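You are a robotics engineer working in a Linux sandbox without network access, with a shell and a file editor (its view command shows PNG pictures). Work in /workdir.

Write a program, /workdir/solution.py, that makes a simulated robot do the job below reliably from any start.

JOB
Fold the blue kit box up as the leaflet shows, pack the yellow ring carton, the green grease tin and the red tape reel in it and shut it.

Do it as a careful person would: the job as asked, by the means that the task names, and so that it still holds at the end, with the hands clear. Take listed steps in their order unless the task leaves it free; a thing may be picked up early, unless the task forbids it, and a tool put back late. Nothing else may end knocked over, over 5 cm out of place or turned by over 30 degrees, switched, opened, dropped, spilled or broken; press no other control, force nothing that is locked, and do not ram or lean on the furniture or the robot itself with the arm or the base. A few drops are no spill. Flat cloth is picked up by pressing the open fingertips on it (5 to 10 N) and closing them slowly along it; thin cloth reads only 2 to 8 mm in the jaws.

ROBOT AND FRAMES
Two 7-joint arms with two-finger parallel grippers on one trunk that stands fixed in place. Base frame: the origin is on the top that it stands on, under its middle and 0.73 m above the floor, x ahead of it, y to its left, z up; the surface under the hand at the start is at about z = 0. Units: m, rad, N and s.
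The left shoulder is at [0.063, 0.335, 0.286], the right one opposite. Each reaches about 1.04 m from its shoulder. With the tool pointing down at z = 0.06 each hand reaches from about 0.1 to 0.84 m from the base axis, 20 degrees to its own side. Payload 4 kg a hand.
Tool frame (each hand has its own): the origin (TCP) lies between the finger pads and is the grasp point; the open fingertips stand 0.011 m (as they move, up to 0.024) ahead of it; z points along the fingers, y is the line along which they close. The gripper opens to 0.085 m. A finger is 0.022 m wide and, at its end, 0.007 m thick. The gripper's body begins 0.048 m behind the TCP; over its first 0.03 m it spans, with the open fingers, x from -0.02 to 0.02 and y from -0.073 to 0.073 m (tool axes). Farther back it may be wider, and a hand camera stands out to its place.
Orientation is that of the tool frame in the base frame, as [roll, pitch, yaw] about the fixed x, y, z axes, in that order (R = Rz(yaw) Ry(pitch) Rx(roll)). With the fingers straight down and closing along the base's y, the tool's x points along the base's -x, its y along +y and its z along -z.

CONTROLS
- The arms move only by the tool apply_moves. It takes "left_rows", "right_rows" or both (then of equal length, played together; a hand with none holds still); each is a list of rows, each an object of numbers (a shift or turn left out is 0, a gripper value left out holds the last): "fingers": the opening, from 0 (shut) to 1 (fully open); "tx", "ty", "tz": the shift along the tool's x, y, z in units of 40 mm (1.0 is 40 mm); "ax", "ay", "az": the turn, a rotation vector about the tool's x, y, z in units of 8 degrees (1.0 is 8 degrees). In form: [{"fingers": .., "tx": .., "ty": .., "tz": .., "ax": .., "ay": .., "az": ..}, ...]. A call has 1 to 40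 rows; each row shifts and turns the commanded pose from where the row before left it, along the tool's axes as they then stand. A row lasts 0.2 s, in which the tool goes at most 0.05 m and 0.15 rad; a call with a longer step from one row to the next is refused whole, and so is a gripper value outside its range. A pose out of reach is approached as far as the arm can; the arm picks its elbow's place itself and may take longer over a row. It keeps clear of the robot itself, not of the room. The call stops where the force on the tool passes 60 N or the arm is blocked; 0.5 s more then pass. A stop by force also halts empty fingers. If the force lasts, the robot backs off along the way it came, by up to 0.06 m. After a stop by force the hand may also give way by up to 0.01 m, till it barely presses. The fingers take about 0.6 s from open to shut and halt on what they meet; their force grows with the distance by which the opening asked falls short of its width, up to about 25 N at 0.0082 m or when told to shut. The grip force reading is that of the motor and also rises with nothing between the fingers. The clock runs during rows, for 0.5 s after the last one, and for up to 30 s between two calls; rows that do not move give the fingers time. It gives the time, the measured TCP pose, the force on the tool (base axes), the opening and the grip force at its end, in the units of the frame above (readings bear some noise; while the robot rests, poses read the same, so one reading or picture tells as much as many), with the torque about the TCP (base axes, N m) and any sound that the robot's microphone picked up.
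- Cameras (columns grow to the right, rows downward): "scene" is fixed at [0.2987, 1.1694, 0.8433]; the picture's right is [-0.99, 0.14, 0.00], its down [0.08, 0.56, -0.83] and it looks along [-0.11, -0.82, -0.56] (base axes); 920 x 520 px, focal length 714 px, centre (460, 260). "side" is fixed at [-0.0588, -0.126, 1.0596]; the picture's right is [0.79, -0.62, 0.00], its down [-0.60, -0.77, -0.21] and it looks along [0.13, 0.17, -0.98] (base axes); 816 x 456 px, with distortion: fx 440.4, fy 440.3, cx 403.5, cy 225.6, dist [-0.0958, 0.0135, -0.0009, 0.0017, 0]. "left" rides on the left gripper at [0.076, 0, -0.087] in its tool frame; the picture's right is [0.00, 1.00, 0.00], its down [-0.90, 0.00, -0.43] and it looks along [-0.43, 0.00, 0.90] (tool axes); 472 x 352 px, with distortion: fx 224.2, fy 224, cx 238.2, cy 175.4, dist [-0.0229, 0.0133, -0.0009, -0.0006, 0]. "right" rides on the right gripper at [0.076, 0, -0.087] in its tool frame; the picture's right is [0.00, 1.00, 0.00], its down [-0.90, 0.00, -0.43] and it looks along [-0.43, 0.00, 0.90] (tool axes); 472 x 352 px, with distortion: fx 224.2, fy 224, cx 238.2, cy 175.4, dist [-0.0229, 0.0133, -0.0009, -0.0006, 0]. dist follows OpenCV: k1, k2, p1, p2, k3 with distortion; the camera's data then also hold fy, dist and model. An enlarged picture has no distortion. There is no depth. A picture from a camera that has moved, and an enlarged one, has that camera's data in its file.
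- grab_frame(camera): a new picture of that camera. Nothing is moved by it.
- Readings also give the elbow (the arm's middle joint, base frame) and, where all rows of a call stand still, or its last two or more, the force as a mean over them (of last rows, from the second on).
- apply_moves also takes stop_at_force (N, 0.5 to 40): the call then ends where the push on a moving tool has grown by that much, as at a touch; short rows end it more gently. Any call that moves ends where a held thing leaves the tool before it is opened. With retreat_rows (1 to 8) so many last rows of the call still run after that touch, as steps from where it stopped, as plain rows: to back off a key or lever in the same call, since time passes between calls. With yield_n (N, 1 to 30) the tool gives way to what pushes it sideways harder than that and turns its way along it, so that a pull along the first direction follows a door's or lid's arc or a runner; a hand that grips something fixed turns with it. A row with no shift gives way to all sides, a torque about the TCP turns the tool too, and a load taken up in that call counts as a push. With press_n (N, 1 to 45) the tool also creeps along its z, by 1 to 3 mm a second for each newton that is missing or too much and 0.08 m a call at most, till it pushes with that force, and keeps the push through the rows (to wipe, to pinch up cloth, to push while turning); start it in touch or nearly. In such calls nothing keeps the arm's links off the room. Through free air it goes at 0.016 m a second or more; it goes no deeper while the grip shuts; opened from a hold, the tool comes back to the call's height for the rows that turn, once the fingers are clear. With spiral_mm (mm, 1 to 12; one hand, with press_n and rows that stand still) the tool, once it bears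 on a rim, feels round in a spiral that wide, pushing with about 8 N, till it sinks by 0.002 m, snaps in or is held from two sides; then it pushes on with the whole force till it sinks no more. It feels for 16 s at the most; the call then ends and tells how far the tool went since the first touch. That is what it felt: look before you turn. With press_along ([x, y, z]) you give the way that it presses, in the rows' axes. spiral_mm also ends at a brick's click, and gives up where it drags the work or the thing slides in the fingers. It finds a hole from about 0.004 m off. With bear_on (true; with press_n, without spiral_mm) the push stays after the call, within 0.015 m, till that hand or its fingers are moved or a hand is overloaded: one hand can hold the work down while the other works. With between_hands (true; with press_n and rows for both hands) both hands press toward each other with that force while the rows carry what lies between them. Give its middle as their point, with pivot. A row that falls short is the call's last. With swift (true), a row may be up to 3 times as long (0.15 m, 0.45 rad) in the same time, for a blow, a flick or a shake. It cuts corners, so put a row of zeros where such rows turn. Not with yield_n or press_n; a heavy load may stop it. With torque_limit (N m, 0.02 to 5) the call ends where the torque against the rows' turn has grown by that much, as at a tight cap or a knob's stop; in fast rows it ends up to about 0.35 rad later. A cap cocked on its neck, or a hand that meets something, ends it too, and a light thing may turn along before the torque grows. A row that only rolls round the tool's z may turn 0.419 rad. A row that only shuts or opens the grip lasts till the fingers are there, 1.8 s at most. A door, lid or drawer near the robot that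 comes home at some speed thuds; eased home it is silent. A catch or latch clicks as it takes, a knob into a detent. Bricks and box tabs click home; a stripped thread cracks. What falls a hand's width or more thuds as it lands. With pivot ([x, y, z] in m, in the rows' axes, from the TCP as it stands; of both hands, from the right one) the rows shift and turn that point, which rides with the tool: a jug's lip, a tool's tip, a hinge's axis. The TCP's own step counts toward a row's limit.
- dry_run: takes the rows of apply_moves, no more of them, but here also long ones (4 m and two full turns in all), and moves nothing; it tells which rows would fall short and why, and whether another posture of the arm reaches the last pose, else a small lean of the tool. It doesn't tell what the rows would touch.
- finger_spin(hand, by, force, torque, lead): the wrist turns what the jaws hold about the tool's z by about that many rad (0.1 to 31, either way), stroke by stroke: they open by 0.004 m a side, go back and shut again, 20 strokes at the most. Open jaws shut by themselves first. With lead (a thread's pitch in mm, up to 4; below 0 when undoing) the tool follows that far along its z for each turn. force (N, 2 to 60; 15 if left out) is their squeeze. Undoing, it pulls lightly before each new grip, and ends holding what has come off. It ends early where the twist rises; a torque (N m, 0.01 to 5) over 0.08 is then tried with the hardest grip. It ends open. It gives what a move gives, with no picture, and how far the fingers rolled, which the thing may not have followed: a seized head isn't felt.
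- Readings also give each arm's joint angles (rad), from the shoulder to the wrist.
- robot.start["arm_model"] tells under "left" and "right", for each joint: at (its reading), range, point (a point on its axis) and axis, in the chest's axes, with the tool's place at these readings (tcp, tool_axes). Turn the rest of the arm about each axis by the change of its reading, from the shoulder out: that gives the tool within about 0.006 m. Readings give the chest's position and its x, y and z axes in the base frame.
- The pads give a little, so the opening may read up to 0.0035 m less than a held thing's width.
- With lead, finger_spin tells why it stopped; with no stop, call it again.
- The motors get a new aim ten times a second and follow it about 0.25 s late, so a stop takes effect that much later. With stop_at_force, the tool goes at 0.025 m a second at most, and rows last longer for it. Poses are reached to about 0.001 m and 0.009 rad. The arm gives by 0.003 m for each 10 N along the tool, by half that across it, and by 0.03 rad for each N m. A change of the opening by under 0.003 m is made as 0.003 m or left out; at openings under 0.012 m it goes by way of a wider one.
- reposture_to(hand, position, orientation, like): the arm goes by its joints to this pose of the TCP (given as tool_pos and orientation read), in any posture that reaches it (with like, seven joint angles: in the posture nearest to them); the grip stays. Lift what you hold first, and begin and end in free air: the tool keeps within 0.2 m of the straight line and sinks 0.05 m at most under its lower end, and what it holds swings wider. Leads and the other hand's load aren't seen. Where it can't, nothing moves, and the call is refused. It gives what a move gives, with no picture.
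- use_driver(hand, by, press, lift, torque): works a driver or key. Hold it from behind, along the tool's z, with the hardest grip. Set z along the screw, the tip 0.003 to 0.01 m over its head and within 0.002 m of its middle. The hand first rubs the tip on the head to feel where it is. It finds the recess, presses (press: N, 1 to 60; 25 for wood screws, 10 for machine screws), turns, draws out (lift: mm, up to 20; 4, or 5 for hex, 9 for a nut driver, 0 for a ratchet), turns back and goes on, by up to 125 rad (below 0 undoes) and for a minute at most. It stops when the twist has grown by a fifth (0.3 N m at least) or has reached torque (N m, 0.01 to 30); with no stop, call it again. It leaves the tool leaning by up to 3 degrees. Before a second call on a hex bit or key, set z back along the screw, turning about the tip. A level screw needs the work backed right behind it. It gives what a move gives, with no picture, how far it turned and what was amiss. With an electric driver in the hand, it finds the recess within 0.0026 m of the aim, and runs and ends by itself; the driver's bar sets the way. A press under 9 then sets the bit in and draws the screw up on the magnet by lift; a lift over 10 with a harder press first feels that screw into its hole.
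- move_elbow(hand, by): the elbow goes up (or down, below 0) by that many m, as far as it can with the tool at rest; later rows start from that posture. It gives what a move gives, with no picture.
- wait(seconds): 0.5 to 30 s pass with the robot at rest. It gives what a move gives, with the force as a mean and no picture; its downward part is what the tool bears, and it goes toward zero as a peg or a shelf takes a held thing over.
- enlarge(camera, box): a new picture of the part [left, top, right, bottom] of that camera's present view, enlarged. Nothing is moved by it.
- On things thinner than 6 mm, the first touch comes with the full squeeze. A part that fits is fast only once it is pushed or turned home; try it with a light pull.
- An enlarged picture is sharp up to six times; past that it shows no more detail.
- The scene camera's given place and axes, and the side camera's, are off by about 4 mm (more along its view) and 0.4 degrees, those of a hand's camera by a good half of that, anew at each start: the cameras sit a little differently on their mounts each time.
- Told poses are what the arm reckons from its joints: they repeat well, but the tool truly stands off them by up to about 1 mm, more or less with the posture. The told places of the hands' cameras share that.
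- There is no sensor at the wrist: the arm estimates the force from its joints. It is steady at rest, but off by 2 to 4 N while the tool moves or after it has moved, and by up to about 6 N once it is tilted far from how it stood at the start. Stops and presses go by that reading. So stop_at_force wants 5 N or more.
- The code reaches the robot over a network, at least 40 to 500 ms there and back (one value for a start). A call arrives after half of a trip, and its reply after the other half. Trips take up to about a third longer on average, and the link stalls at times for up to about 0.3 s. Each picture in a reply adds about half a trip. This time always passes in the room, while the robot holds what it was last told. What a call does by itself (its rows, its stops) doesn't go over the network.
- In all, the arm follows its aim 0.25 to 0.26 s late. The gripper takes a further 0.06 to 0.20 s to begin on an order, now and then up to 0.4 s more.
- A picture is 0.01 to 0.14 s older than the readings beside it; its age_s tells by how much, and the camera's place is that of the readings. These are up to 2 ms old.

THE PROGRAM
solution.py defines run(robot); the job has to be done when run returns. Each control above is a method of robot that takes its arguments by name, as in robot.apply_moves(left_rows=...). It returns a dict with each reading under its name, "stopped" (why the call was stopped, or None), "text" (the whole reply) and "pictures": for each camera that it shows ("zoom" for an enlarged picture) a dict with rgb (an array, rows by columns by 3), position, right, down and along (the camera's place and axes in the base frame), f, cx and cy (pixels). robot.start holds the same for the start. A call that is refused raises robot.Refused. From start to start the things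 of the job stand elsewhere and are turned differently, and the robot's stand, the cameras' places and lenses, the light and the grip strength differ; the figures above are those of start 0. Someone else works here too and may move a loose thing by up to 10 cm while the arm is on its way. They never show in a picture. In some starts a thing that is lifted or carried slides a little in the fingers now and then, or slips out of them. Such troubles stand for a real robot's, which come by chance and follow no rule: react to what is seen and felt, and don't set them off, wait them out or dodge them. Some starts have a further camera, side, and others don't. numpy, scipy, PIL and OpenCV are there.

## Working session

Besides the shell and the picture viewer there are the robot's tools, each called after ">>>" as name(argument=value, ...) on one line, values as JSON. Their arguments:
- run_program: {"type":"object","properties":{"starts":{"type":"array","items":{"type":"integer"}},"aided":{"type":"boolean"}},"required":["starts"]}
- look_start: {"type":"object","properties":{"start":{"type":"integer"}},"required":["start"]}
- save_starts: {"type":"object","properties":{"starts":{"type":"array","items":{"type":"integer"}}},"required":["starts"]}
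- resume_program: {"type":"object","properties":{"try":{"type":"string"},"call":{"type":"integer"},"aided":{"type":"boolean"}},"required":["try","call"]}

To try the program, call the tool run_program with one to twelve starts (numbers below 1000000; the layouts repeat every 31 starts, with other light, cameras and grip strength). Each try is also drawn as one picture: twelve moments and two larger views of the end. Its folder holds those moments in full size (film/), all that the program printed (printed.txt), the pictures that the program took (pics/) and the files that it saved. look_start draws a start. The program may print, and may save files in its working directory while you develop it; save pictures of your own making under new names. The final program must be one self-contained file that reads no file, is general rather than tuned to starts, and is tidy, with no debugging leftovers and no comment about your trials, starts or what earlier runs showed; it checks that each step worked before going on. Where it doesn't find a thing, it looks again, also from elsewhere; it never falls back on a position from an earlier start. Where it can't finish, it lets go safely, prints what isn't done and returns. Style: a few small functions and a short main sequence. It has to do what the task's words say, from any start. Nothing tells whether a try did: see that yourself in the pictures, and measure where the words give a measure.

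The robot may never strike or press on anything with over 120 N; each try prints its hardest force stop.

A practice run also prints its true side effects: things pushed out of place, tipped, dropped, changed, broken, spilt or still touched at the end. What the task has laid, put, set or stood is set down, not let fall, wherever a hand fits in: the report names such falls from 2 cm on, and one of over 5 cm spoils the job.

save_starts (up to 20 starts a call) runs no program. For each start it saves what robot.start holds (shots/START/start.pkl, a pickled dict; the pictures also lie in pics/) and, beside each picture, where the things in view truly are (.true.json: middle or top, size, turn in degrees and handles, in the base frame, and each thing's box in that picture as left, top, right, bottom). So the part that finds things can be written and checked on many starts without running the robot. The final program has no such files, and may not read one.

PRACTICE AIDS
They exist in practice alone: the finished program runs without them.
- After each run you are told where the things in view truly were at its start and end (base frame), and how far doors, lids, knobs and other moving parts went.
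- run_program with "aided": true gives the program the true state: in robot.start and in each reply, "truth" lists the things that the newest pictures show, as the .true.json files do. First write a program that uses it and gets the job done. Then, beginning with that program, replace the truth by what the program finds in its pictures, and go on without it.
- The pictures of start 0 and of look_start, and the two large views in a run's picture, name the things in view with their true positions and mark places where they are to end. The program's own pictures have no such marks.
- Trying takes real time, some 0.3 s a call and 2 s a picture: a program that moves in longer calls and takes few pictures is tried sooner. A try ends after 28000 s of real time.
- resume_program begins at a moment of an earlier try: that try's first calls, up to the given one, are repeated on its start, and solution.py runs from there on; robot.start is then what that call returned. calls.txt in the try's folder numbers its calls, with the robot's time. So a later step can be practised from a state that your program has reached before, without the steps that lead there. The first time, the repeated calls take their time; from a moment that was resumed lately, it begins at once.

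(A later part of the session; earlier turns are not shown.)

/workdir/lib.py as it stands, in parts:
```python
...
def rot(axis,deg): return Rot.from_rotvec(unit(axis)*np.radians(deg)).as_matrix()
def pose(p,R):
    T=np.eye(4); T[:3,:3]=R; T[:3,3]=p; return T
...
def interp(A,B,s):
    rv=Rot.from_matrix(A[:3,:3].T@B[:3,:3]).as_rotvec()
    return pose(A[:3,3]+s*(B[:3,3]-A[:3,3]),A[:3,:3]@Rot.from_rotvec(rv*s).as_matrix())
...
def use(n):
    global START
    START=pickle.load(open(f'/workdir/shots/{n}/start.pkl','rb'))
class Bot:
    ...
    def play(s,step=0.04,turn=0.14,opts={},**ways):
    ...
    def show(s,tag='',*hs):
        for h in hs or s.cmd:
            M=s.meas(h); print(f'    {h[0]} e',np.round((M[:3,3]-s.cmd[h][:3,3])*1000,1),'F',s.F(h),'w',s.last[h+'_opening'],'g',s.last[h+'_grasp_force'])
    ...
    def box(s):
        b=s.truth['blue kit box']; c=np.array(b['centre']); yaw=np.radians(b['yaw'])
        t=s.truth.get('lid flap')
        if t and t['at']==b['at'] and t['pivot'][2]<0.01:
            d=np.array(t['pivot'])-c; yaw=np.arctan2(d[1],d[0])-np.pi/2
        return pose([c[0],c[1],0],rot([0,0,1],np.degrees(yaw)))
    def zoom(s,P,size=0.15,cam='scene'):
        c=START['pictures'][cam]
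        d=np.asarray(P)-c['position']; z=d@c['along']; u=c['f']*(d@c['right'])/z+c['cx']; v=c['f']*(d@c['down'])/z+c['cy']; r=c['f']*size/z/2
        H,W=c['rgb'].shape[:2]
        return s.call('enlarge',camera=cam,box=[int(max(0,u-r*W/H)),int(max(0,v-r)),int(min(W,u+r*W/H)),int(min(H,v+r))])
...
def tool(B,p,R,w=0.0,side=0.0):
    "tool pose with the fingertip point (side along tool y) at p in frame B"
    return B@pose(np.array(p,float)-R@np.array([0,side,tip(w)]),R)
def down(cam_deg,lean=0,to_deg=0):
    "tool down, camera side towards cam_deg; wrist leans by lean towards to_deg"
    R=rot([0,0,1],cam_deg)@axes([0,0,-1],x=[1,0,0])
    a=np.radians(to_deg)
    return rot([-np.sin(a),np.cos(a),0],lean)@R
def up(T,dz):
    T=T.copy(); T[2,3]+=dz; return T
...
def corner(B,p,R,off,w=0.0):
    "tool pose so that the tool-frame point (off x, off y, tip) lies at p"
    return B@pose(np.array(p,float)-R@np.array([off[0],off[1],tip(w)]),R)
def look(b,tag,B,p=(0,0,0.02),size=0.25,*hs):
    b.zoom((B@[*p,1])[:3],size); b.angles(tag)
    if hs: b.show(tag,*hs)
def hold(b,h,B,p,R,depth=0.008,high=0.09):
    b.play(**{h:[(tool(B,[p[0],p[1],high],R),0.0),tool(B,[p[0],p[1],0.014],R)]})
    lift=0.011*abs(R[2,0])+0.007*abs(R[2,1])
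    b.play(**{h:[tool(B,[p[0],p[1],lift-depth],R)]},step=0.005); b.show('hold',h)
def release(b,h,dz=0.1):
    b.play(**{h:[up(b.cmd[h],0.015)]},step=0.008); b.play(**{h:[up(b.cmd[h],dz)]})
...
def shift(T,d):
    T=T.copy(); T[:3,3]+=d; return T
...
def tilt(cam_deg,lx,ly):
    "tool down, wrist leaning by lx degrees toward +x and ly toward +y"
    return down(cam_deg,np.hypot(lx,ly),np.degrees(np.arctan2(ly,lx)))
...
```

```bash
cd /workdir && cat >> lib.py <<'EOF'
def flap(b,h,B,hinge,out_deg,L,cam,roll=0,pre=14,top=170,dbg=True):
    "L, pre in mm"
    Hf=B@pose([hinge[0],hinge[1],0],rot([0,0,1],out_deg))
    see=lambda t:look(b,t,Hf,(0.0,0,0.02),0.14,h)
    def O(x,z,w=45,tl=5):
        R=rot([1,0,0],roll)@down(90*cam,tl,0); sg=np.sign((R@[0,1,0])[0]); low=-np.sign(np.round(R[2,0],3))*0.011
        return (corner(Hf,[x/1000,0,z/1000],R,(low,sg*w/2000),w/1000),w/1000)
    go=lambda P,step=0.006:b.play(**{h:[O(*p) for p in P]},step=step)
    go([(L+8,70),(L+8,12)],0.04); go([(L+8,2),(L+8,-1.5),(L-pre,-1.5)],0.005)
    if dbg: see('in')
    go([(L*np.cos(t)-pre*(1-0.3*t),L*np.sin(t)*0.85-1) for t in np.radians(range(5,46,5))])
    if dbg: see('45')
    go([(L+6,20),(L+6,0)],0.012); see('free')
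    r=L-9
    go([(L*np.cos(t)-2,max(0,L*np.sin(t)-9)) for t in np.radians(range(15,91,15))],0.008)
    if dbg: see('90')
    at=lambda t:(r*np.cos(t)-2*np.sin(t),1.5+r*np.sin(t)+2*np.cos(t),np.interp(t,[1.7,2.3],[45,22]))
    go([at(t) for t in np.radians(range(100,top+1,10))]); see('top')
    go([at(t)[:2]+(22,) for t in np.radians(range(top-15,89,-15))]+[(14,r,22),(14,70,22)],0.015); see('free')
EOF
cat > exp/e22.py <<'EOF'
def run(robot):
    use(8)
    b=Bot(robot); b.zoom([0.25,0.0,0],0.3); B=b.box()
    Hf=B@pose([0,-0.0816,0],rot([0,0,1],-90)); R=rot([1,0,0],17)@down(-90,0,0)
    G=lambda z:tool(Hf,[-0.0035,0,z],R)
    b.play(left=[(G(0.08),0.03),G(0.016)]); b.play(left=[(G(0.016),0.0)]*3); release(b,'right',0.06)
    d=np.array([0,0.16,0]); b.play(left=[shift(b.cmd['left'],d)],step=0.02)
    b.play(left=[(b.cmd['left'],0.025)]*3); b.play(left=[up(b.cmd['left'],0.08)])
    b.zoom([0.25,0.1,0],0.4); B=b.box(); print(B[:2,3])
    b.play(left=[tool(B,[0.05,0.05,0.1],down(270,5,0))])
    hold(b,'right',B,(0,0.24),down(90,25,90),0.014)
    flap(b,'left',B,(0.077,0.178),0,30.5,-1)
    b.zoom([0.25,0.1,0],0.4); B=b.box()
    flap(b,'left',B,(-0.077,0.178),180,30.5,1)
EOF
./mk exp/e22.py
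```

```text
(no output)
```

>>> resume_program(try="040_start8", call=153, aided=true)

```text
start 8: the program ran to its end; ended at 306 s after 39 calls; force stops 0; side effects: kit box lid is still touched; picture: runs/041_start8/film.png
truly, at the start (base frame, m): blue kit box middle [0.214, 0.049, 0.002], turned -172.0 degrees; yellow ring carton middle [0.186, 0.325, 0.009], turned 36.0 degrees; blue kit box inside top [0.214, 0.047, 0.003], turned -172.0 degrees; green grease tin middle [0.176, -0.363, 0.009], turned 133.0 degrees; red tape reel middle [0.038, -0.222, 0.009], turned 64.0 degrees; leaflet middle [0.511, -0.101, 0.133], turned -90.0 degrees; blue kit box left lid wing middle [0.332, -0.137, 0.002], turned to 0.0 degrees (shut 90.0, open 0.0); blue kit box lid flap middle [0.253, -0.237, 0.002], turned to 0.0 degrees (shut 90.0, open 0.0); blue kit box lid middle [0.241, -0.147, 0.002], turned to 0.0 degrees (shut 90.0, open 0.0); blue kit box left front ear middle [0.3, 0.164, 0.002], turned to 0.0 degrees (shut 90.0, open 0.0); blue kit box left side middle [0.314, 0.063, 0.002], turned to 0.0 degrees (shut 90.0, open 0.0); blue kit box left back ear middle [0.327, -0.037, 0.002], turned to 0.0 degrees (shut 90.0, open 0.0); blue kit box front wall middle [0.2, 0.149, 0.002], turned to -0.0 degrees (shut 90.0, open 0.0); blue kit box wall top middle [0.197, 0.172, 0.002], turned to 0.0 degrees (shut 90.0, open 0.0); blue kit box inner wall middle [0.194, 0.194, 0.002], turned to 0.0 degrees (shut 90.0, open 0.0); blue kit box right lid wing middle [0.15, -0.162, 0.002], turned to 0.0 degrees (shut 90.0, open 0.0)
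truly, at the end (base frame, m): blue kit box middle [0.26, 0.18, 0.002], turned -176.0 degrees; yellow ring carton middle [0.186, 0.325, 0.009], turned 36.0 degrees; blue kit box inside top [0.261, 0.178, 0.003], turned -176.0 degrees; green grease tin middle [0.176, -0.363, 0.009], turned 133.0 degrees; red tape reel middle [0.038, -0.222, 0.009], turned 64.0 degrees; blue kit box lid flap middle [0.28, -0.108, 0.001], turned to 0.5 degrees (shut 90.0, open 0.0); blue kit box lid middle [0.274, -0.017, 0.001], turned to 0.0 degrees (shut 90.0, open 0.0); blue kit box left lid wing middle [0.352, -0.014, 0.016], turned to 85.1 degrees (shut 90.0, open 0.0); blue kit box right lid wing middle [0.196, -0.025, 0.016], turned to 86.5 degrees (shut 90.0, open 0.0); blue kit box left back ear middle [0.325, 0.106, 0.022], turned to 89.9 degrees (shut 90.0, open 0.0); blue kit box back wall middle [0.267, 0.079, 0.002], turned to -0.1 degrees (shut 90.0, open 0.0); blue kit box right back ear middle [0.206, 0.097, 0.021], turned to 86.9 degrees (shut 90.0, open 0.0); leaflet middle [0.512, -0.101, 0.133], turned -90.0 degrees; blue kit box left side middle [0.342, 0.186, 0.021], turned to 88.4 degrees (shut 90.0, open 0.0); blue kit box right side middle [0.179, 0.175, 0.021], turned to 88.5 degrees (shut 90.0, open 0.0); blue kit box left front ear middle [0.313, 0.262, 0.022], turned to 89.5 degrees (shut 90.0, open 0.0)
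truly, parts that move: blue kit box left lid wing turns from 90 (shut) to 0 (open) degrees: 0 at the start, 0 to 162.5 on the way, 85.1 at the end; blue kit box lid flap turns from 90 (shut) to 0 (open) degrees: 0 at the start, 0 to 0.5 on the way, 0.5 at the end; blue kit box lid turns from 90 (shut) to 0 (open) degrees: 0 at the start, -0.4 to 0.2 on the way, 0 at the end; blue kit box left front ear turns from 90 (shut) to 0 (open) degrees: 0 at the start, 0 to 90 on the way, 89.5 at the end; blue kit box left side turns from 90 (shut) to 0 (open) degrees: 0 at the start, 0 to 89.4 on the way, 88.4 at the end; blue kit box left back ear turns from 90 (shut) to 0 (open) degrees: 0 at the start, 0 to 90 on the way, 89.9 at the end; blue kit box front wall turns from 90 (shut) to 0 (open) degrees: -0 at the start, -0 to 90.7 on the way, 89.3 at the end; blue kit box wall top turns from 90 (shut) to 0 (open) degrees: 0 at the start, 0 to 80.2 on the way, 80.1 at the end
cmd restored (246.5, (0.2482, 0.0949, 0.1074), (0.2628, -0.019, 0.0282)) (246.5, (0.248, 0.0948, 0.1073), (0.2628, -0.019, 0.0282))
[0.259 0.179]
    r e [ 0.3  0.1 15.6] F [-1.3 -4.  42.9] w 0.0 g 14.7
[15] in wt=80 lbe=90 rbe=87 iw=99 fw=89 ls=88 rs=89 lfe=90 rfe=90 ([0.264, 0.18, 0.002], -177.0, 0)
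    l e [-8.9  1.1  1. ] F [-17.2  -1.4  -0.7] w 0.0487 g 8.0
[17] 45 rlw=38 ([0.265, 0.18, 0.002], -177.0, 0)
    l e [-7.3  1.8  1. ] F [-13.8   0.2   0.3] w 0.0479 g 6.3
[19] free rlw=15 ([0.266, 0.18, 0.002], -177.0, 0)
    l e [-0.3  0.8  0.4] F [-2.3 -1.3 -1. ] w 0.0451 g 0.1
[21] 90 rlw=81 
    l e [-3.5 -0.1  2.1] F [-7.  -2.1  1.5] w 0.0465 g 3.5
[23] top rlw=165 
    l e [ 0.  -1.2  3.6] F [-2.6 -0.7  6.4] w 0.0224 g 0.2
[25] free rlw=87 
    l e [-0.1  0.8  1.4] F [-1.6 -2.9 -0.4] w 0.0216 g 0.1
[29] in llw=3 ([0.262, 0.18, 0.002], -176.0, 0)
    l e [9.4 2.6 2.5] F [13.5 -0.3  1.3] w 0.0476 g 6.9
[31] 45 llw=40 ([0.261, 0.18, 0.002], -176.0, 0)
    l e [7.1 2.5 2.4] F [10.3  1.5  0.8] w 0.0473 g 6.0
[33] free llw=16 
    l e [-0.5  0.6  0.3] F [-0.2 -2.5  2.3] w 0.0448 g 0.0
[35] 90 llw=81 ([0.26, 0.18, 0.002], -176.0, 0)
    l e [4.6 0.3 3.3] F [5.4 0.3 5.1] w 0.0459 g 3.1
[37] top llw=162 
    l e [ 0.1 -1.   4.1] F [ 0.3 -2.9  6.1] w 0.0232 g 0.2
[39] free llw=85 
    l e [-0.7  0.4  1.1] F [-0.4 -0.4 -1. ] w 0.0227 g 0.1
```

```bash
cd /workdir && cat > exp/e23.py <<'EOF'
def run(robot):
    use(8)
    b=Bot(robot); b.zoom([0.25,0.1,0],0.4); B=b.box()
    release(b,'right',0.07); b.play(right=[tool(B,[0.0,0.31,0.09],down(180,5,90))])
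    hold(b,'left',B,(0,0.18),tilt(270,-8,-22),0.012)
    flap(b,'right',B,(0,0.2736),90,30.4,1,pre=12)
    # pinch the flap, lift about the back hinge
    Hf=B@pose([0,0.0817,0],rot([0,0,1],90)); h='right'
    see=lambda t:look(b,t,B,(0,0.08,0.08),0.3,h)
    def G(a,tl):
        t=np.radians(a); p=np.array([0.192*np.cos(t)-0.018*np.sin(t),0,0.0015+0.192*np.sin(t)+0.018*np.cos(t)])
        R=down(90,tl,180); return Hf@pose(p-R[:,2]*0.016,R)
    b.play(right=[(up(G(0,0),0.06),0.03),G(0,0)]); b.play(right=[(G(0,0),0.0)]*3); see('pinch')
    release(b,'left',0.07)
    b.play(left=[tool(B,[-0.04,-0.078,0.09],tilt(270,-20,-25))])
    b.play(left=[tool(B,[-0.04,-0.078,0.05],tilt(270,-20,-25))]);b.play(left=[tool(B,[-0.04,-0.078,0.041],tilt(270,-20,-25))],step=0.004); b.show('hold','left')
    b.play(right=[G(a,a*0.3) for a in range(10,61,10)],step=0.025); see('60')
    b.play(right=[G(a,a*0.3) for a in range(50,29,-10)],step=0.025); see('30')
    b.play(right=[(G(30,9),0.04)]*3); b.play(right=[up(G(30,9),0.06)]); see('free')
EOF
./mk exp/e23.py; tail -2 runs/041_start8/calls.txt
```

```text
191 305.3 s apply_moves
192 305.6 s enlarge
```

>>> resume_program(try="041_start8", call=191, aided=true)

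```text
start 8: the program crashed; ended at 347 s after 28 calls; force stops 1, the hardest at 60 N; side effects: kit box roll is still touched; kit box flap is still touched; picture: runs/042_start8/film.png
truly, at the start (base frame, m): blue kit box middle [0.214, 0.049, 0.002], turned -172.0 degrees; yellow ring carton middle [0.186, 0.325, 0.009], turned 36.0 degrees; blue kit box inside top [0.214, 0.047, 0.003], turned -172.0 degrees; green grease tin middle [0.176, -0.363, 0.009], turned 133.0 degrees; red tape reel middle [0.038, -0.222, 0.009], turned 64.0 degrees; leaflet middle [0.511, -0.101, 0.133], turned -90.0 degrees; blue kit box left lid wing middle [0.332, -0.137, 0.002], turned to 0.0 degrees (shut 90.0, open 0.0); blue kit box lid flap middle [0.253, -0.237, 0.002], turned to 0.0 degrees (shut 90.0, open 0.0); blue kit box lid middle [0.241, -0.147, 0.002], turned to 0.0 degrees (shut 90.0, open 0.0); blue kit box left front ear middle [0.3, 0.164, 0.002], turned to 0.0 degrees (shut 90.0, open 0.0); blue kit box left side middle [0.314, 0.063, 0.002], turned to 0.0 degrees (shut 90.0, open 0.0); blue kit box left back ear middle [0.327, -0.037, 0.002], turned to 0.0 degrees (shut 90.0, open 0.0); blue kit box front wall middle [0.2, 0.149, 0.002], turned to -0.0 degrees (shut 90.0, open 0.0); blue kit box wall top middle [0.197, 0.172, 0.002], turned to 0.0 degrees (shut 90.0, open 0.0); blue kit box inner wall middle [0.194, 0.194, 0.002], turned to 0.0 degrees (shut 90.0, open 0.0); blue kit box right lid wing middle [0.15, -0.162, 0.002], turned to 0.0 degrees (shut 90.0, open 0.0)
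truly, at the end (base frame, m): blue kit box middle [0.26, 0.186, 0.007], turned -177.0 degrees; yellow ring carton middle [0.186, 0.325, 0.009], turned 36.0 degrees; blue kit box inside top [0.26, 0.184, 0.008], turned -177.0 degrees; green grease tin middle [0.176, -0.363, 0.009], turned 133.0 degrees; red tape reel middle [0.038, -0.222, 0.009], turned 64.0 degrees; blue kit box lid flap middle [0.275, -0.072, 0.094], turned to 75.9 degrees (shut 90.0, open 0.0); blue kit box left front ear middle [0.313, 0.269, 0.022], turned to 89.5 degrees (shut 90.0, open 0.0); blue kit box wall top middle [0.255, 0.266, 0.041], turned to 80.3 degrees (shut 90.0, open 0.0); blue kit box inner wall middle [0.255, 0.262, 0.023], turned to 98.5 degrees (shut 90.0, open 0.0); blue kit box front wall middle [0.255, 0.269, 0.021], turned to 89.3 degrees (shut 90.0, open 0.0); blue kit box lid middle [0.271, -0.004, 0.05], turned to 9.5 degrees (shut 90.0, open 0.0); blue kit box left side middle [0.342, 0.192, 0.026], turned to 88.4 degrees (shut 90.0, open 0.0); blue kit box left lid wing middle [0.349, 0.004, 0.064], turned to 85.1 degrees (shut 90.0, open 0.0); blue kit box right lid wing middle [0.193, -0.005, 0.064], turned to 86.5 degrees (shut 90.0, open 0.0); blue kit box right side middle [0.178, 0.182, 0.026], turned to 88.5 degrees (shut 90.0, open 0.0); blue kit box left back ear middle [0.324, 0.113, 0.031], turned to 89.8 degrees (shut 90.0, open 0.0)
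truly, parts that move: blue kit box left lid wing turns from 90 (shut) to 0 (open) degrees: 0 at the start, 0 to 162.5 on the way, 85.1 at the end; blue kit box lid flap turns from 90 (shut) to 0 (open) degrees: 0 at the start, 0 to 169.9 on the way, 75.9 at the end; blue kit box lid turns from 90 (shut) to 0 (open) degrees: 0 at the start, -0.4 to 9.5 on the way, 9.5 at the end; blue kit box left front ear turns from 90 (shut) to 0 (open) degrees: 0 at the start, 0 to 89.5 on the way, 89.5 at the end; blue kit box left side turns from 90 (shut) to 0 (open) degrees: 0 at the start, 0 to 88.5 on the way, 88.4 at the end; blue kit box left back ear turns from 90 (shut) to 0 (open) degrees: 0 at the start, 0 to 89.9 on the way, 89.8 at the end; blue kit box front wall turns from 90 (shut) to 0 (open) degrees: -0 at the start, -0 to 89.5 on the way, 89.3 at the end; blue kit box wall top turns from 90 (shut) to 0 (open) degrees: 0 at the start, 0 to 80.3 on the way, 80.3 at the end
cmd restored (305.3, (0.3571, 0.0072, 0.0962), (0.278, -0.0698, 0.0281)) (305.3, (0.357, 0.0072, 0.0962), (0.2778, -0.0695, 0.0282))
    l e [-1.1  0.5 13. ] F [-0.5  2.1 38. ] w 0.0 g 14.6
[9] in llw=85 rlw=86 lbe=90 rbe=87 ls=88 rs=88 lfe=90 iw=99 ([0.26, 0.18, 0.002], -176.0, 0)
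    r e [  0.2 -10.2   0.6] F [  4.5 -18.7   5.4] w 0.0487 g 9.9
[11] 45 lf=43 ([0.261, 0.18, 0.002], -176.0, 0)
    r e [ 0.1 -7.8  2.3] F [  1.2 -16.    5.3] w 0.0484 g 9.2
[13] free lf=18 
    r e [0.  0.1 0.3] F [ 0.  -0.2  1.3] w 0.0451 g 0.0
[15] 90 lf=94 
    r e [ 0.7 -1.7  1.4] F [ 1.7 -5.7  2.5] w 0.0459 g 2.9
[17] top lf=170 
    r e [0.1 0.8 3. ] F [-3.1 -0.9  3.5] w 0.0232 g 0.0
[19] free lf=90 
    r e [-0.3  0.5  0.7] F [-0.7 -0.4 -0.7] w 0.0227 g 0.0
[22] pinch  
    r e [ 0.3 -0.3  0.8] F [-0.4 -1.8  3. ] w 0.0028 g 20.1
    l e [0.4 0.1 3.1] F [-1.3 -3.5  3.4] w 0.0 g 19.7
  stopped: stopped in row 7 (left hand): the force on the tool passed its limit at 60 N (the readings
Traceback (most recent call last):
  File "solution.py", line 284, in run
    b.play(right=[G(a,a*0.3) for a in range(10,61,10)],step=0.025); see('60')
    ~~~~~~^^^^^^^^^^^^^^^^^^^^^^^^^^^^^^^^^^^^^^^^^^^^^^^^^^^^^^^^
  File "solution.py", line 82, in play
    if 'force' in r['stopped'] and not opts: s.save(); raise Exception('force stop')
                                                       ^^^^^^^^^^^^^^^^^^^^^^^^^^^^^
Exception: force stop
```

```bash
cd /workdir; ls; ls exp runs | head -100; cat lib.py
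```

```text
exp
geo.py
layouts.py
lib.py
mk
mont.py
pics
rect.py
runs
shots
solution.py
start0
topview.py
v
exp:
e1.py
e10.py
e11.py
e12.py
e13.py
e14.py
e15.py
e16.py
e17.py
e18.py
e19.py
e2.py
e20.py
e21.py
e22.py
e23.py
e3.py
e4.py
e5.py
e6.py
e7.py
e8.py
e9.py

runs:
003_start8
004_start25
005_start8
006_start8
007_start8
008_start8
009_start8
010_start8
011_start8
012_start8
013_start8
014_start8
015_start25
016_start8
017_start8
018_start8
019_start8
020_start8
021_start8
022_start8
023_start8
024_start8
025_start8
026_start8
027_start8
028_start8
029_start8
030_start8
031_start8
032_start8
033_start8
034_start8
035_start8
036_start8
037_start8
038_start8
039_start8
040_start8
041_start8
042_start8
import numpy as np, time
from scipy.spatial.transform import Rotation as Rot, Slerp
np.set_printoptions(precision=4,suppress=True,linewidth=200)
def unit(v):
    v=np.asarray(v,float); return v/np.linalg.norm(v)
def rot(axis,deg): return Rot.from_rotvec(unit(axis)*np.radians(deg)).as_matrix()
def pose(p,R):
    T=np.eye(4); T[:3,:3]=R; T[:3,3]=p; return T
def axes(z,y=None,x=None):
    z=unit(z)
    if y is not None:
        x=unit(np.cross(y,z)); y=np.cross(z,x)
    else:
        y=unit(np.cross(z,x)); x=np.cross(y,z)
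    return np.column_stack([x,y,z])
def tip(w): return 0.011+np.sqrt(0.0575**2-(0.037-(0.085-w)/2)**2)-0.044
def interp(A,B,s):
    rv=Rot.from_matrix(A[:3,:3].T@B[:3,:3]).as_rotvec()
    return pose(A[:3,3]+s*(B[:3,3]-A[:3,3]),A[:3,:3]@Rot.from_rotvec(rv*s).as_matrix())
def dist(A,B):
    return np.linalg.norm(A[:3,3]-B[:3,3]),Rot.from_matrix(A[:3,:3].T@B[:3,:3]).magnitude()
import pickle
START=None
def use(n):
    global START
    START=pickle.load(open(f'/workdir/shots/{n}/start.pkl','rb'))
class Bot:
    def __init__(s,robot):
        s.r=robot; s.last=robot.start if 'left_tool_pos' in robot.start else robot.wait(seconds=0.5); s.cmd={h:s.meas(h) for h in ('left','right')}; s.truth={}; s.note(robot.start); s.n=0
        s.w={h:s.last[h+'_opening'] for h in s.cmd}
        import glob
        if robot.start.get('time',1)>0:
            for f in sorted(glob.glob('/workdir/runs/*/cmd.pkl'))[::-1][:60]:
                d=pickle.load(open(f,'rb'))
                t,l,r=s.key()
                hit=[k for k in d if -1.2<k[0]-t<0.25 and np.abs(np.r_[k[1],k[2]]-np.r_[l,r]).max()<0.0007]
                if hit: s.cmd,s.w=map(dict,d[hit[-1]]); print('cmd restored',hit[-1],s.key()); break
            else: raise Exception(f'cmd NOT restored {s.key()}')
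    log={}
    def key(s): return (s.last['time'],tuple(s.last['left_tool_pos']),tuple(s.last['right_tool_pos']))
    def save(s):
        s.log[s.key()]=(dict(s.cmd),dict(s.w)); pickle.dump(s.log,open('cmd.pkl','wb'))
    def meas(s,h): return pose(s.last[h+'_tool_pos'],Rot.from_euler('xyz',s.last[h+'_orientation']).as_matrix())
    def F(s,h): return np.array(s.last[h+'_ft_force'])
    def note(s,r):
        if 'time' in r and 'left_tool_pos' in r: s.last=r
        if r.get('truth'): s.tn=getattr(s,'n',0)
        for t in r.get('truth') or []: s.truth[t['name'].replace('blue kit box ','')]=dict(t,at=s.last['time'])
        return r
    def call(s,name,**k):
        s.n+=1
        return s.note(getattr(s.r,name)(**k))
    def rows(s,h,way,step,turn):
        "way: list of (T,w or None)"
        out=[]; A=s.cmd[h]; w0=s.w[h]
        for B,w in way:
            d,a=dist(A,B); n=max(1,int(np.ceil(max(d/step,a/turn)-1e-9)))
            for i in range(1,n+1): out.append((interp(A,B,i/n),None if w is None else w0+(w-w0)*i/n))
            A=B; w0=w0 if w is None else w
        return out
    def play(s,step=0.04,turn=0.14,opts={},**ways):
        ways={h:[x if isinstance(x,tuple) else (x,None) for x in (w if isinstance(w,list) else [w])] for h,w in ways.items()}
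        P={h:s.rows(h,w,step,turn) for h,w in ways.items()}
        n=max(map(len,P.values()))
        for h in P: P[h]+= [(P[h][-1][0],None)]*(n-len(P[h]))
        for i in range(0,n,40):
            k=dict(opts)
            for h in P:
                rows=[]
                for B,w in P[h][i:i+40]:
                    D=np.linalg.inv(s.cmd[h])@B; rv=Rot.from_matrix(D[:3,:3]).as_rotvec()/np.radians(8); t=D[:3,3]/0.04
                    row=dict(tx=t[0],ty=t[1],tz=t[2],ax=rv[0],ay=rv[1],az=rv[2])
                    if w is not None: row['fingers']=float(np.clip(w/0.085,0,1)); s.w[h]=w
                    rows.append({a:float(b) for a,b in row.items()}); s.cmd[h]=B
                k[h+'_rows']=rows
            r=s.call('apply_moves',**k)
            if r['stopped']: s.sync()
            elif opts:
                for h in P: s.cmd[h]=s.meas(h)
            if r['stopped']:
                print('  stopped:',r['stopped'][:90])
                if 'force' in r['stopped'] and not opts: s.save(); raise Exception('force stop')
                break
        s.save()
        return r
    def sync(s,*hs):
        for h in hs or s.cmd: s.cmd[h]=s.meas(h)
    def show(s,tag='',*hs):
        for h in hs or s.cmd:
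            M=s.meas(h); print(f'    {h[0]} e',np.round((M[:3,3]-s.cmd[h][:3,3])*1000,1),'F',s.F(h),'w',s.last[h+'_opening'],'g',s.last[h+'_grasp_force'])
    def angles(s,tag=''):
        old=getattr(s,'old',{}); s.old=dict(old); new={n:t['now'] for n,t in s.truth.items() if 'now' in t and abs(t['now']-old.get(n,0))>1.0}; s.old.update(new)
        bx=s.truth['blue kit box']; bx=(bx['centre'],bx['yaw'],bx['tilt']); ch=bx!=getattr(s,'bx',0); s.bx=bx
        print(f'[{s.n}] {tag}',' '.join(f"{''.join(w[0] for w in n.split())}={v:.0f}" for n,v in new.items()),bx if ch else '')
    def box(s):
        b=s.truth['blue kit box']; c=np.array(b['centre']); yaw=np.radians(b['yaw'])
        t=s.truth.get('lid flap')
        if t and t['at']==b['at'] and t['pivot'][2]<0.01:
            d=np.array(t['pivot'])-c; yaw=np.arctan2(d[1],d[0])-np.pi/2
        return pose([c[0],c[1],0],rot([0,0,1],np.degrees(yaw)))
    def zoom(s,P,size=0.15,cam='scene'):
        c=START['pictures'][cam]
        d=np.asarray(P)-c['position']; z=d@c['along']; u=c['f']*(d@c['right'])/z+c['cx']; v=c['f']*(d@c['down'])/z+c['cy']; r=c['f']*size/z/2
        H,W=c['rgb'].shape[:2]
        return s.call('enlarge',camera=cam,box=[int(max(0,u-r*W/H)),int(max(0,v-r)),int(min(W,u+r*W/H)),int(min(H,v+r))])
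def skew(a): return np.array([[0,-a[2],a[1]],[a[2],0,-a[0]],[-a[1],a[0],0]])
class Arm:
    def __init__(s,start,h):
        start=START
        m=start['arm_model'][h]; s.at=np.array(m['at']); s.lo,s.hi=np.array(m['range']).T
        s.pt=np.array(m['point'])+start['chest position']; s.ax=np.array([unit(a) for a in m['axis']])
        s.T0=pose(np.array(m['tcp'])+start['chest position'],Rot.from_euler('xyz',start[h+'_orientation']).as_matrix())
        s.K=[skew(a) for a in s.ax]; s.K2=[k@k for k in s.K]
    def fk(s,q):
        R=np.eye(3); t=np.zeros(3); P=[];A=[]
        for i in range(7):
            P.append(R@s.pt[i]+t); A.append(R@s.ax[i]); d=q[i]-s.at[i]
            Ri=np.eye(3)+np.sin(d)*s.K[i]+(1-np.cos(d))*s.K2[i]
            t=t+R@(s.pt[i]-Ri@s.pt[i]); R=R@Ri
        return pose(t,R)@s.T0,np.array(P),np.array(A)
    def ik(s,T,q,it=60,q3=0.0):
        q=np.array(q,float)
        for _ in range(it):
            M,P,A=s.fk(q); e=np.r_[T[:3,3]-M[:3,3],0.3*Rot.from_matrix(T[:3,:3]@M[:3,:3].T).as_rotvec(),0.05*(q3-q[2])]
            if np.abs(e).max()<1e-4: break
            J=np.vstack([np.cross(A,M[:3,3]-P).T,0.3*A.T,0.05*np.eye(7)[2]])
            dq=np.linalg.solve(J.T@J+1e-4*np.eye(7),J.T@e); q+=dq*min(1,0.4/np.abs(dq).max())
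        q[6]=(q[6]+np.pi)%(2*np.pi)-np.pi
        return q,np.abs(e[:6]).max()
def home(b,h,T):
    a=Arm(b.r.start,h); sh=a.pt[1]; az=np.arctan2(T[1,3]-sh[1],T[0,3]-sh[0])*(1 if h=='right' else -1)
    q,e=a.ik(T,[az,0.3,0,1.8,0,1.1,0])
    r=b.call('reposture_to',hand=h,position=T[:3,3].tolist(),orientation=Rot.from_matrix(T[:3,:3]).as_euler('xyz').tolist(),like=q.tolist())
    b.cmd[h]=T; b.save(); print(h,'like',q,'got',r[h+'_joint angles'],r['stopped']); return r
def tool(B,p,R,w=0.0,side=0.0):
    "tool pose with the fingertip point (side along tool y) at p in frame B"
    return B@pose(np.array(p,float)-R@np.array([0,side,tip(w)]),R)
def down(cam_deg,lean=0,to_deg=0):
    "tool down, camera side towards cam_deg; wrist leans by lean towards to_deg"
    R=rot([0,0,1],cam_deg)@axes([0,0,-1],x=[1,0,0])
    a=np.radians(to_deg)
    return rot([-np.sin(a),np.cos(a),0],lean)@R
def up(T,dz):
    T=T.copy(); T[2,3]+=dz; return T
I4=np.eye(4)
def corner(B,p,R,off,w=0.0):
    "tool pose so that the tool-frame point (off x, off y, tip) lies at p"
    return B@pose(np.array(p,float)-R@np.array([off[0],off[1],tip(w)]),R)
def look(b,tag,B,p=(0,0,0.02),size=0.25,*hs):
    b.zoom((B@[*p,1])[:3],size); b.angles(tag)
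    if hs: b.show(tag,*hs)
def hold(b,h,B,p,R,depth=0.008,high=0.09):
    b.play(**{h:[(tool(B,[p[0],p[1],high],R),0.0),tool(B,[p[0],p[1],0.014],R)]})
    lift=0.011*abs(R[2,0])+0.007*abs(R[2,1])
    b.play(**{h:[tool(B,[p[0],p[1],lift-depth],R)]},step=0.005); b.show('hold',h)
def release(b,h,dz=0.1):
    b.play(**{h:[up(b.cmd[h],0.015)]},step=0.008); b.play(**{h:[up(b.cmd[h],dz)]})
def padpose(Hf,cam,w,lean=4):
    "C(x,z): the outer pad's inner bottom edge at (x,z) of the hinge frame; cam=+1: camera to +y of that frame"
    R=down(90*cam,lean,0); sg=np.sign((R@[0,1,0])[0])
    return lambda x,z:corner(Hf,[x,0,z],R,(0,sg*w/2),w)
def shift(T,d):
    T=T.copy(); T[:3,3]+=d; return T
def fold(b,h,B,hinge,out_deg,L,cam,top,dbg=False,pre=0.017,w=0.06,r=None,lean=5):
    o='left' if h=='right' else 'right'; H0=b.cmd[o]
    Hf=B@pose([hinge[0],hinge[1],0],rot([0,0,1],out_deg)); C=padpose(Hf,cam,w,lean); out=Hf[:3,0]
    r=r or L-0.011
    b.play(**{h:[(C(L+0.006,0.08),w),C(L+0.006,0.012)]})
    b.play(**{h:[C(L+0.006,0.002),C(L+0.006,-0.002)]},step=0.005)
    if dbg: b.show('down',h)
    b.play(**{h:[C(L+0.001,-0.002)]+[C(L-pre*k,-0.002) for k in (.25,.5,.75,1)],o:[H0]+[shift(H0,out*0.005*k) for k in (.25,.5,.75,1)]},step=0.006)
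    if dbg: look(b,'in',Hf,(0,0,0.02),0.14,h,o)
    ts=np.arange(5,71,5); 
    way=[C(L*np.cos(np.radians(t))-np.interp(t,[35,70],[pre,0.005]),L*np.sin(np.radians(t))*0.75-0.001) for t in ts]
    b.play(**{h:way[:7]},step=0.006)
    if dbg: look(b,'arc',Hf,(0,0,0.02),0.14,h,o)
    b.play(**{h:way[7:],o:[H0]},step=0.006)
    if dbg: look(b,'arc',Hf,(0,0,0.02),0.14,h)
    def at(th):
        t=np.radians(th); n=0.0015-0.004
        return C(r*np.cos(t)+n*np.sin(t),0.0015+r*np.sin(t)-n*np.cos(t))
    b.play(**{h:[at(a) for a in np.linspace(90,top,9)]},step=0.006)
    look(b,'top',Hf,(0,0,0.02),0.14,h)
    b.play(**{h:[at(a) for a in np.linspace(top,90,5)]+[C(0.015,r),C(0.015,0.08)]},step=0.012)
    look(b,'free',Hf,(0,0,0.02),0.14)
def ear(b,h,B,sx,sy,R,top=168,r=0.034,z=0.010,side=88,dbg=False,first=-45):
    "closed fingers sweep the ear at corner (sx,sy) inward"
    lean=z/np.tan(np.radians(side))
    H=np.array([sx*(0.0815+lean),sy*0.0783])
    def at(th,gap=0.0):
        t=np.radians(th); d=np.array([-sx*np.sin(t),sy*np.cos(t)]); n=np.array([sx*np.cos(t),sy*np.sin(t)])
        cs=[R[:2,0]*a*0.011+R[:2,1]*c*0.010 for a in(-1,1) for c in(-1,1)]
        s=max(c@n for c in cs)
        p=H+d*r+n*(0.0015+s+gap); return [p[0],p[1],z]
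    p=at(first,0.014)
    b.play(**{h:[(tool(B,[p[0],p[1],0.075],R),0.0),tool(B,p,R)]})
    b.play(**{h:[tool(B,at(t),R) for t in range(first,91,15)]},step=0.012)
    if dbg: look(b,'90',B,(H[0],H[1],0.02),0.14,h)
    b.play(**{h:[tool(B,at(t),R) for t in np.linspace(100,top,7)]},step=0.012)
    look(b,'top',B,(H[0],H[1],0.02),0.14,h)
    p=at(top,0.012)
    b.play(**{h:[tool(B,p,R),tool(B,[p[0],p[1],0.075],R)]},step=0.012)
    look(b,'free',B,(H[0],H[1],0.02),0.14)

def tilt(cam_deg,lx,ly):
    "tool down, wrist leaning by lx degrees toward +x and ly toward +y"
    return down(cam_deg,np.hypot(lx,ly),np.degrees(np.arctan2(ly,lx)))
def front(b,h,B,cam,roll,dbg=True):
    Hf=B@pose([0,-0.1206,0],rot([0,0,1],-90)); L=0.043; w=0.06; pre=0.014
    R=rot([1,0,0],roll)@down(90*cam,5,0); sg=np.sign((R@[0,1,0])[0]); low=-np.sign(R[2,0])*0.011
    C=lambda x,z:corner(Hf,[x,0,z],R,(low,sg*w/2),w)
    see=lambda t:look(b,t,Hf,(0,0,0.03),0.16,h)
    b.play(**{h:[(C(L+0.008,0.07),w),C(L+0.008,0.012)]})
    b.play(**{h:[C(L+0.008,0.002),C(L+0.008,-0.002),C(L-pre,-0.002)]},step=0.006)
    way=[C(L*np.cos(np.radians(t))-pre,L*np.sin(np.radians(t))*0.8-0.001) for t in np.arange(5,46,5)]
    b.play(**{h:way},step=0.006); see('45')
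    b.play(**{h:[C(0.05,0.02),C(0.05,0.001)]},step=0.012); see('free')
    Hf=B@pose([0,-0.0816,0],rot([0,0,1],-90))
    b.play(**{h:[C(x/1000,z/1000) for x,z in((74,1),(70,8),(63,18),(52,31))]},step=0.008); see('a')
    b.play(**{h:[C(x/1000,z/1000) for x,z in((40,42),(23,52))]},step=0.008); see('b')
    b.play(**{h:[C(x/1000,z/1000) for x,z in((0,57),(-21,53))]},step=0.008); see('c')
    b.play(**{h:[C(x/1000,z/1000) for x,z in((0,57),(23,55),(55,55),(55,90))]},step=0.02); see('free')
def rollover(b,h,B,cam,roll,tl=12):
    Hf=B@pose([0,-0.0816,0],rot([0,0,1],-90)); L=0.082
    R=rot([1,0,0],roll)@down(90*cam,tl,0); sg=np.sign((R@[0,1,0])[0])
    see=lambda t:look(b,t,Hf,(0,0,0.03),0.16,h)
    D=lambda x,z,w:(corner(Hf,[x/1000,0,z/1000],R,(0,-sg*w/2000),w/1000),w/1000)   # inner face of the inner pad
    b.play(**{h:[D(75,90,0),D(75,90,0),D(75,50,0)]})
    b.play(**{h:[D(30,53,0),D(7,60,0),D(-12,61,0),D(-21,57,0)]},step=0.01); see('closed')
    for x,z,w in ((-21,57,28),(-24,48,29),(-24,38,28),(-20,29,25),(-15,22,19),(-7.5,18,0)):
        r=b.play(**{h:[D(x,z,w)]*3 if w else [(D(x,z,8)[0],0.0)]*3},step=0.004); see((x,z,w))
        if 'lick' in r['text']: print(r['text'][-200:])
    b.play(**{h:[D(-18,18,28)]*3}); see('open')
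    b.play(**{h:[D(-10,80,28)]}); see('out')

def over(b,h,B,sx,y,cam,top=170):
    Hf=B@pose([sx*0.0815,y,0],rot([0,0,1],90-90*sx)); C=padpose(Hf,cam,0.06,5); r=0.031
    def at(th):
        t=np.radians(th); n=0.0015-0.004
        return C(r*np.cos(t)+n*np.sin(t),0.0015+r*np.sin(t)-n*np.cos(t))
    b.play(**{h:[C(0.025,0.07),C(0.025,0.03)]})
    b.play(**{h:[at(a) for a in range(90,top+1,10)]},step=0.006); look(b,'over',Hf,(0,0,0.02),0.14,h)
    b.play(**{h:[at(a) for a in range(top-10,89,-10)]+[C(0.015,r),C(0.015,0.08)]},step=0.012); look(b,'free',Hf,(0,0,0.02),0.14)
def nudge(b,h,B,sx,y,R):
    P=lambda x,z:tool(B,[sx*x,y,z],R)
    b.play(**{h:[(P(0.11,0.07),0.0),P(0.11,0.028)]})
    b.play(**{h:[P(0.0885,0.028),P(0.0885,0.028)]},step=0.008); look(b,'nudge',B,(sx*0.08,y,0.02),0.14,h)
    b.play(**{h:[P(0.105,0.028),P(0.105,0.07)]},step=0.015); look(b,'free',B,(sx*0.08,y,0.02),0.14)
def flap(b,h,B,hinge,out_deg,L,cam,roll=0,pre=14,top=170,dbg=True):
    "L, pre in mm"
    Hf=B@pose([hinge[0],hinge[1],0],rot([0,0,1],out_deg))
    see=lambda t:look(b,t,Hf,(0.0,0,0.02),0.14,h)
    def O(x,z,w=45,tl=5):
        R=rot([1,0,0],roll)@down(90*cam,tl,0); sg=np.sign((R@[0,1,0])[0]); low=-np.sign(np.round(R[2,0],3))*0.011
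        return (corner(Hf,[x/1000,0,z/1000],R,(low,sg*w/2000),w/1000),w/1000)
    go=lambda P,step=0.006:b.play(**{h:[O(*p) for p in P]},step=step)
    go([(L+8,70),(L+8,12)],0.04); go([(L+8,2),(L+8,-1.5),(L-pre,-1.5)],0.005)
    if dbg: see('in')
    go([(L*np.cos(t)-pre*(1-0.3*t),L*np.sin(t)*0.85-1) for t in np.radians(range(5,46,5))])
    if dbg: see('45')
    go([(L+6,20),(L+6,0)],0.012); see('free')
    r=L-9
    go([(L*np.cos(t)-2,max(0,L*np.sin(t)-9)) for t in np.radians(range(15,91,15))],0.008)
    if dbg: see('90')
    at=lambda t:(r*np.cos(t)-2*np.sin(t),1.5+r*np.sin(t)+2*np.cos(t),np.interp(t,[1.7,2.3],[45,22]))
    go([at(t) for t in np.radians(range(100,top+1,10))]); see('top')
    go([at(t)[:2]+(22,) for t in np.radians(range(top-15,89,-15))]+[(14,r,22),(14,70,22)],0.015); see('free')
```

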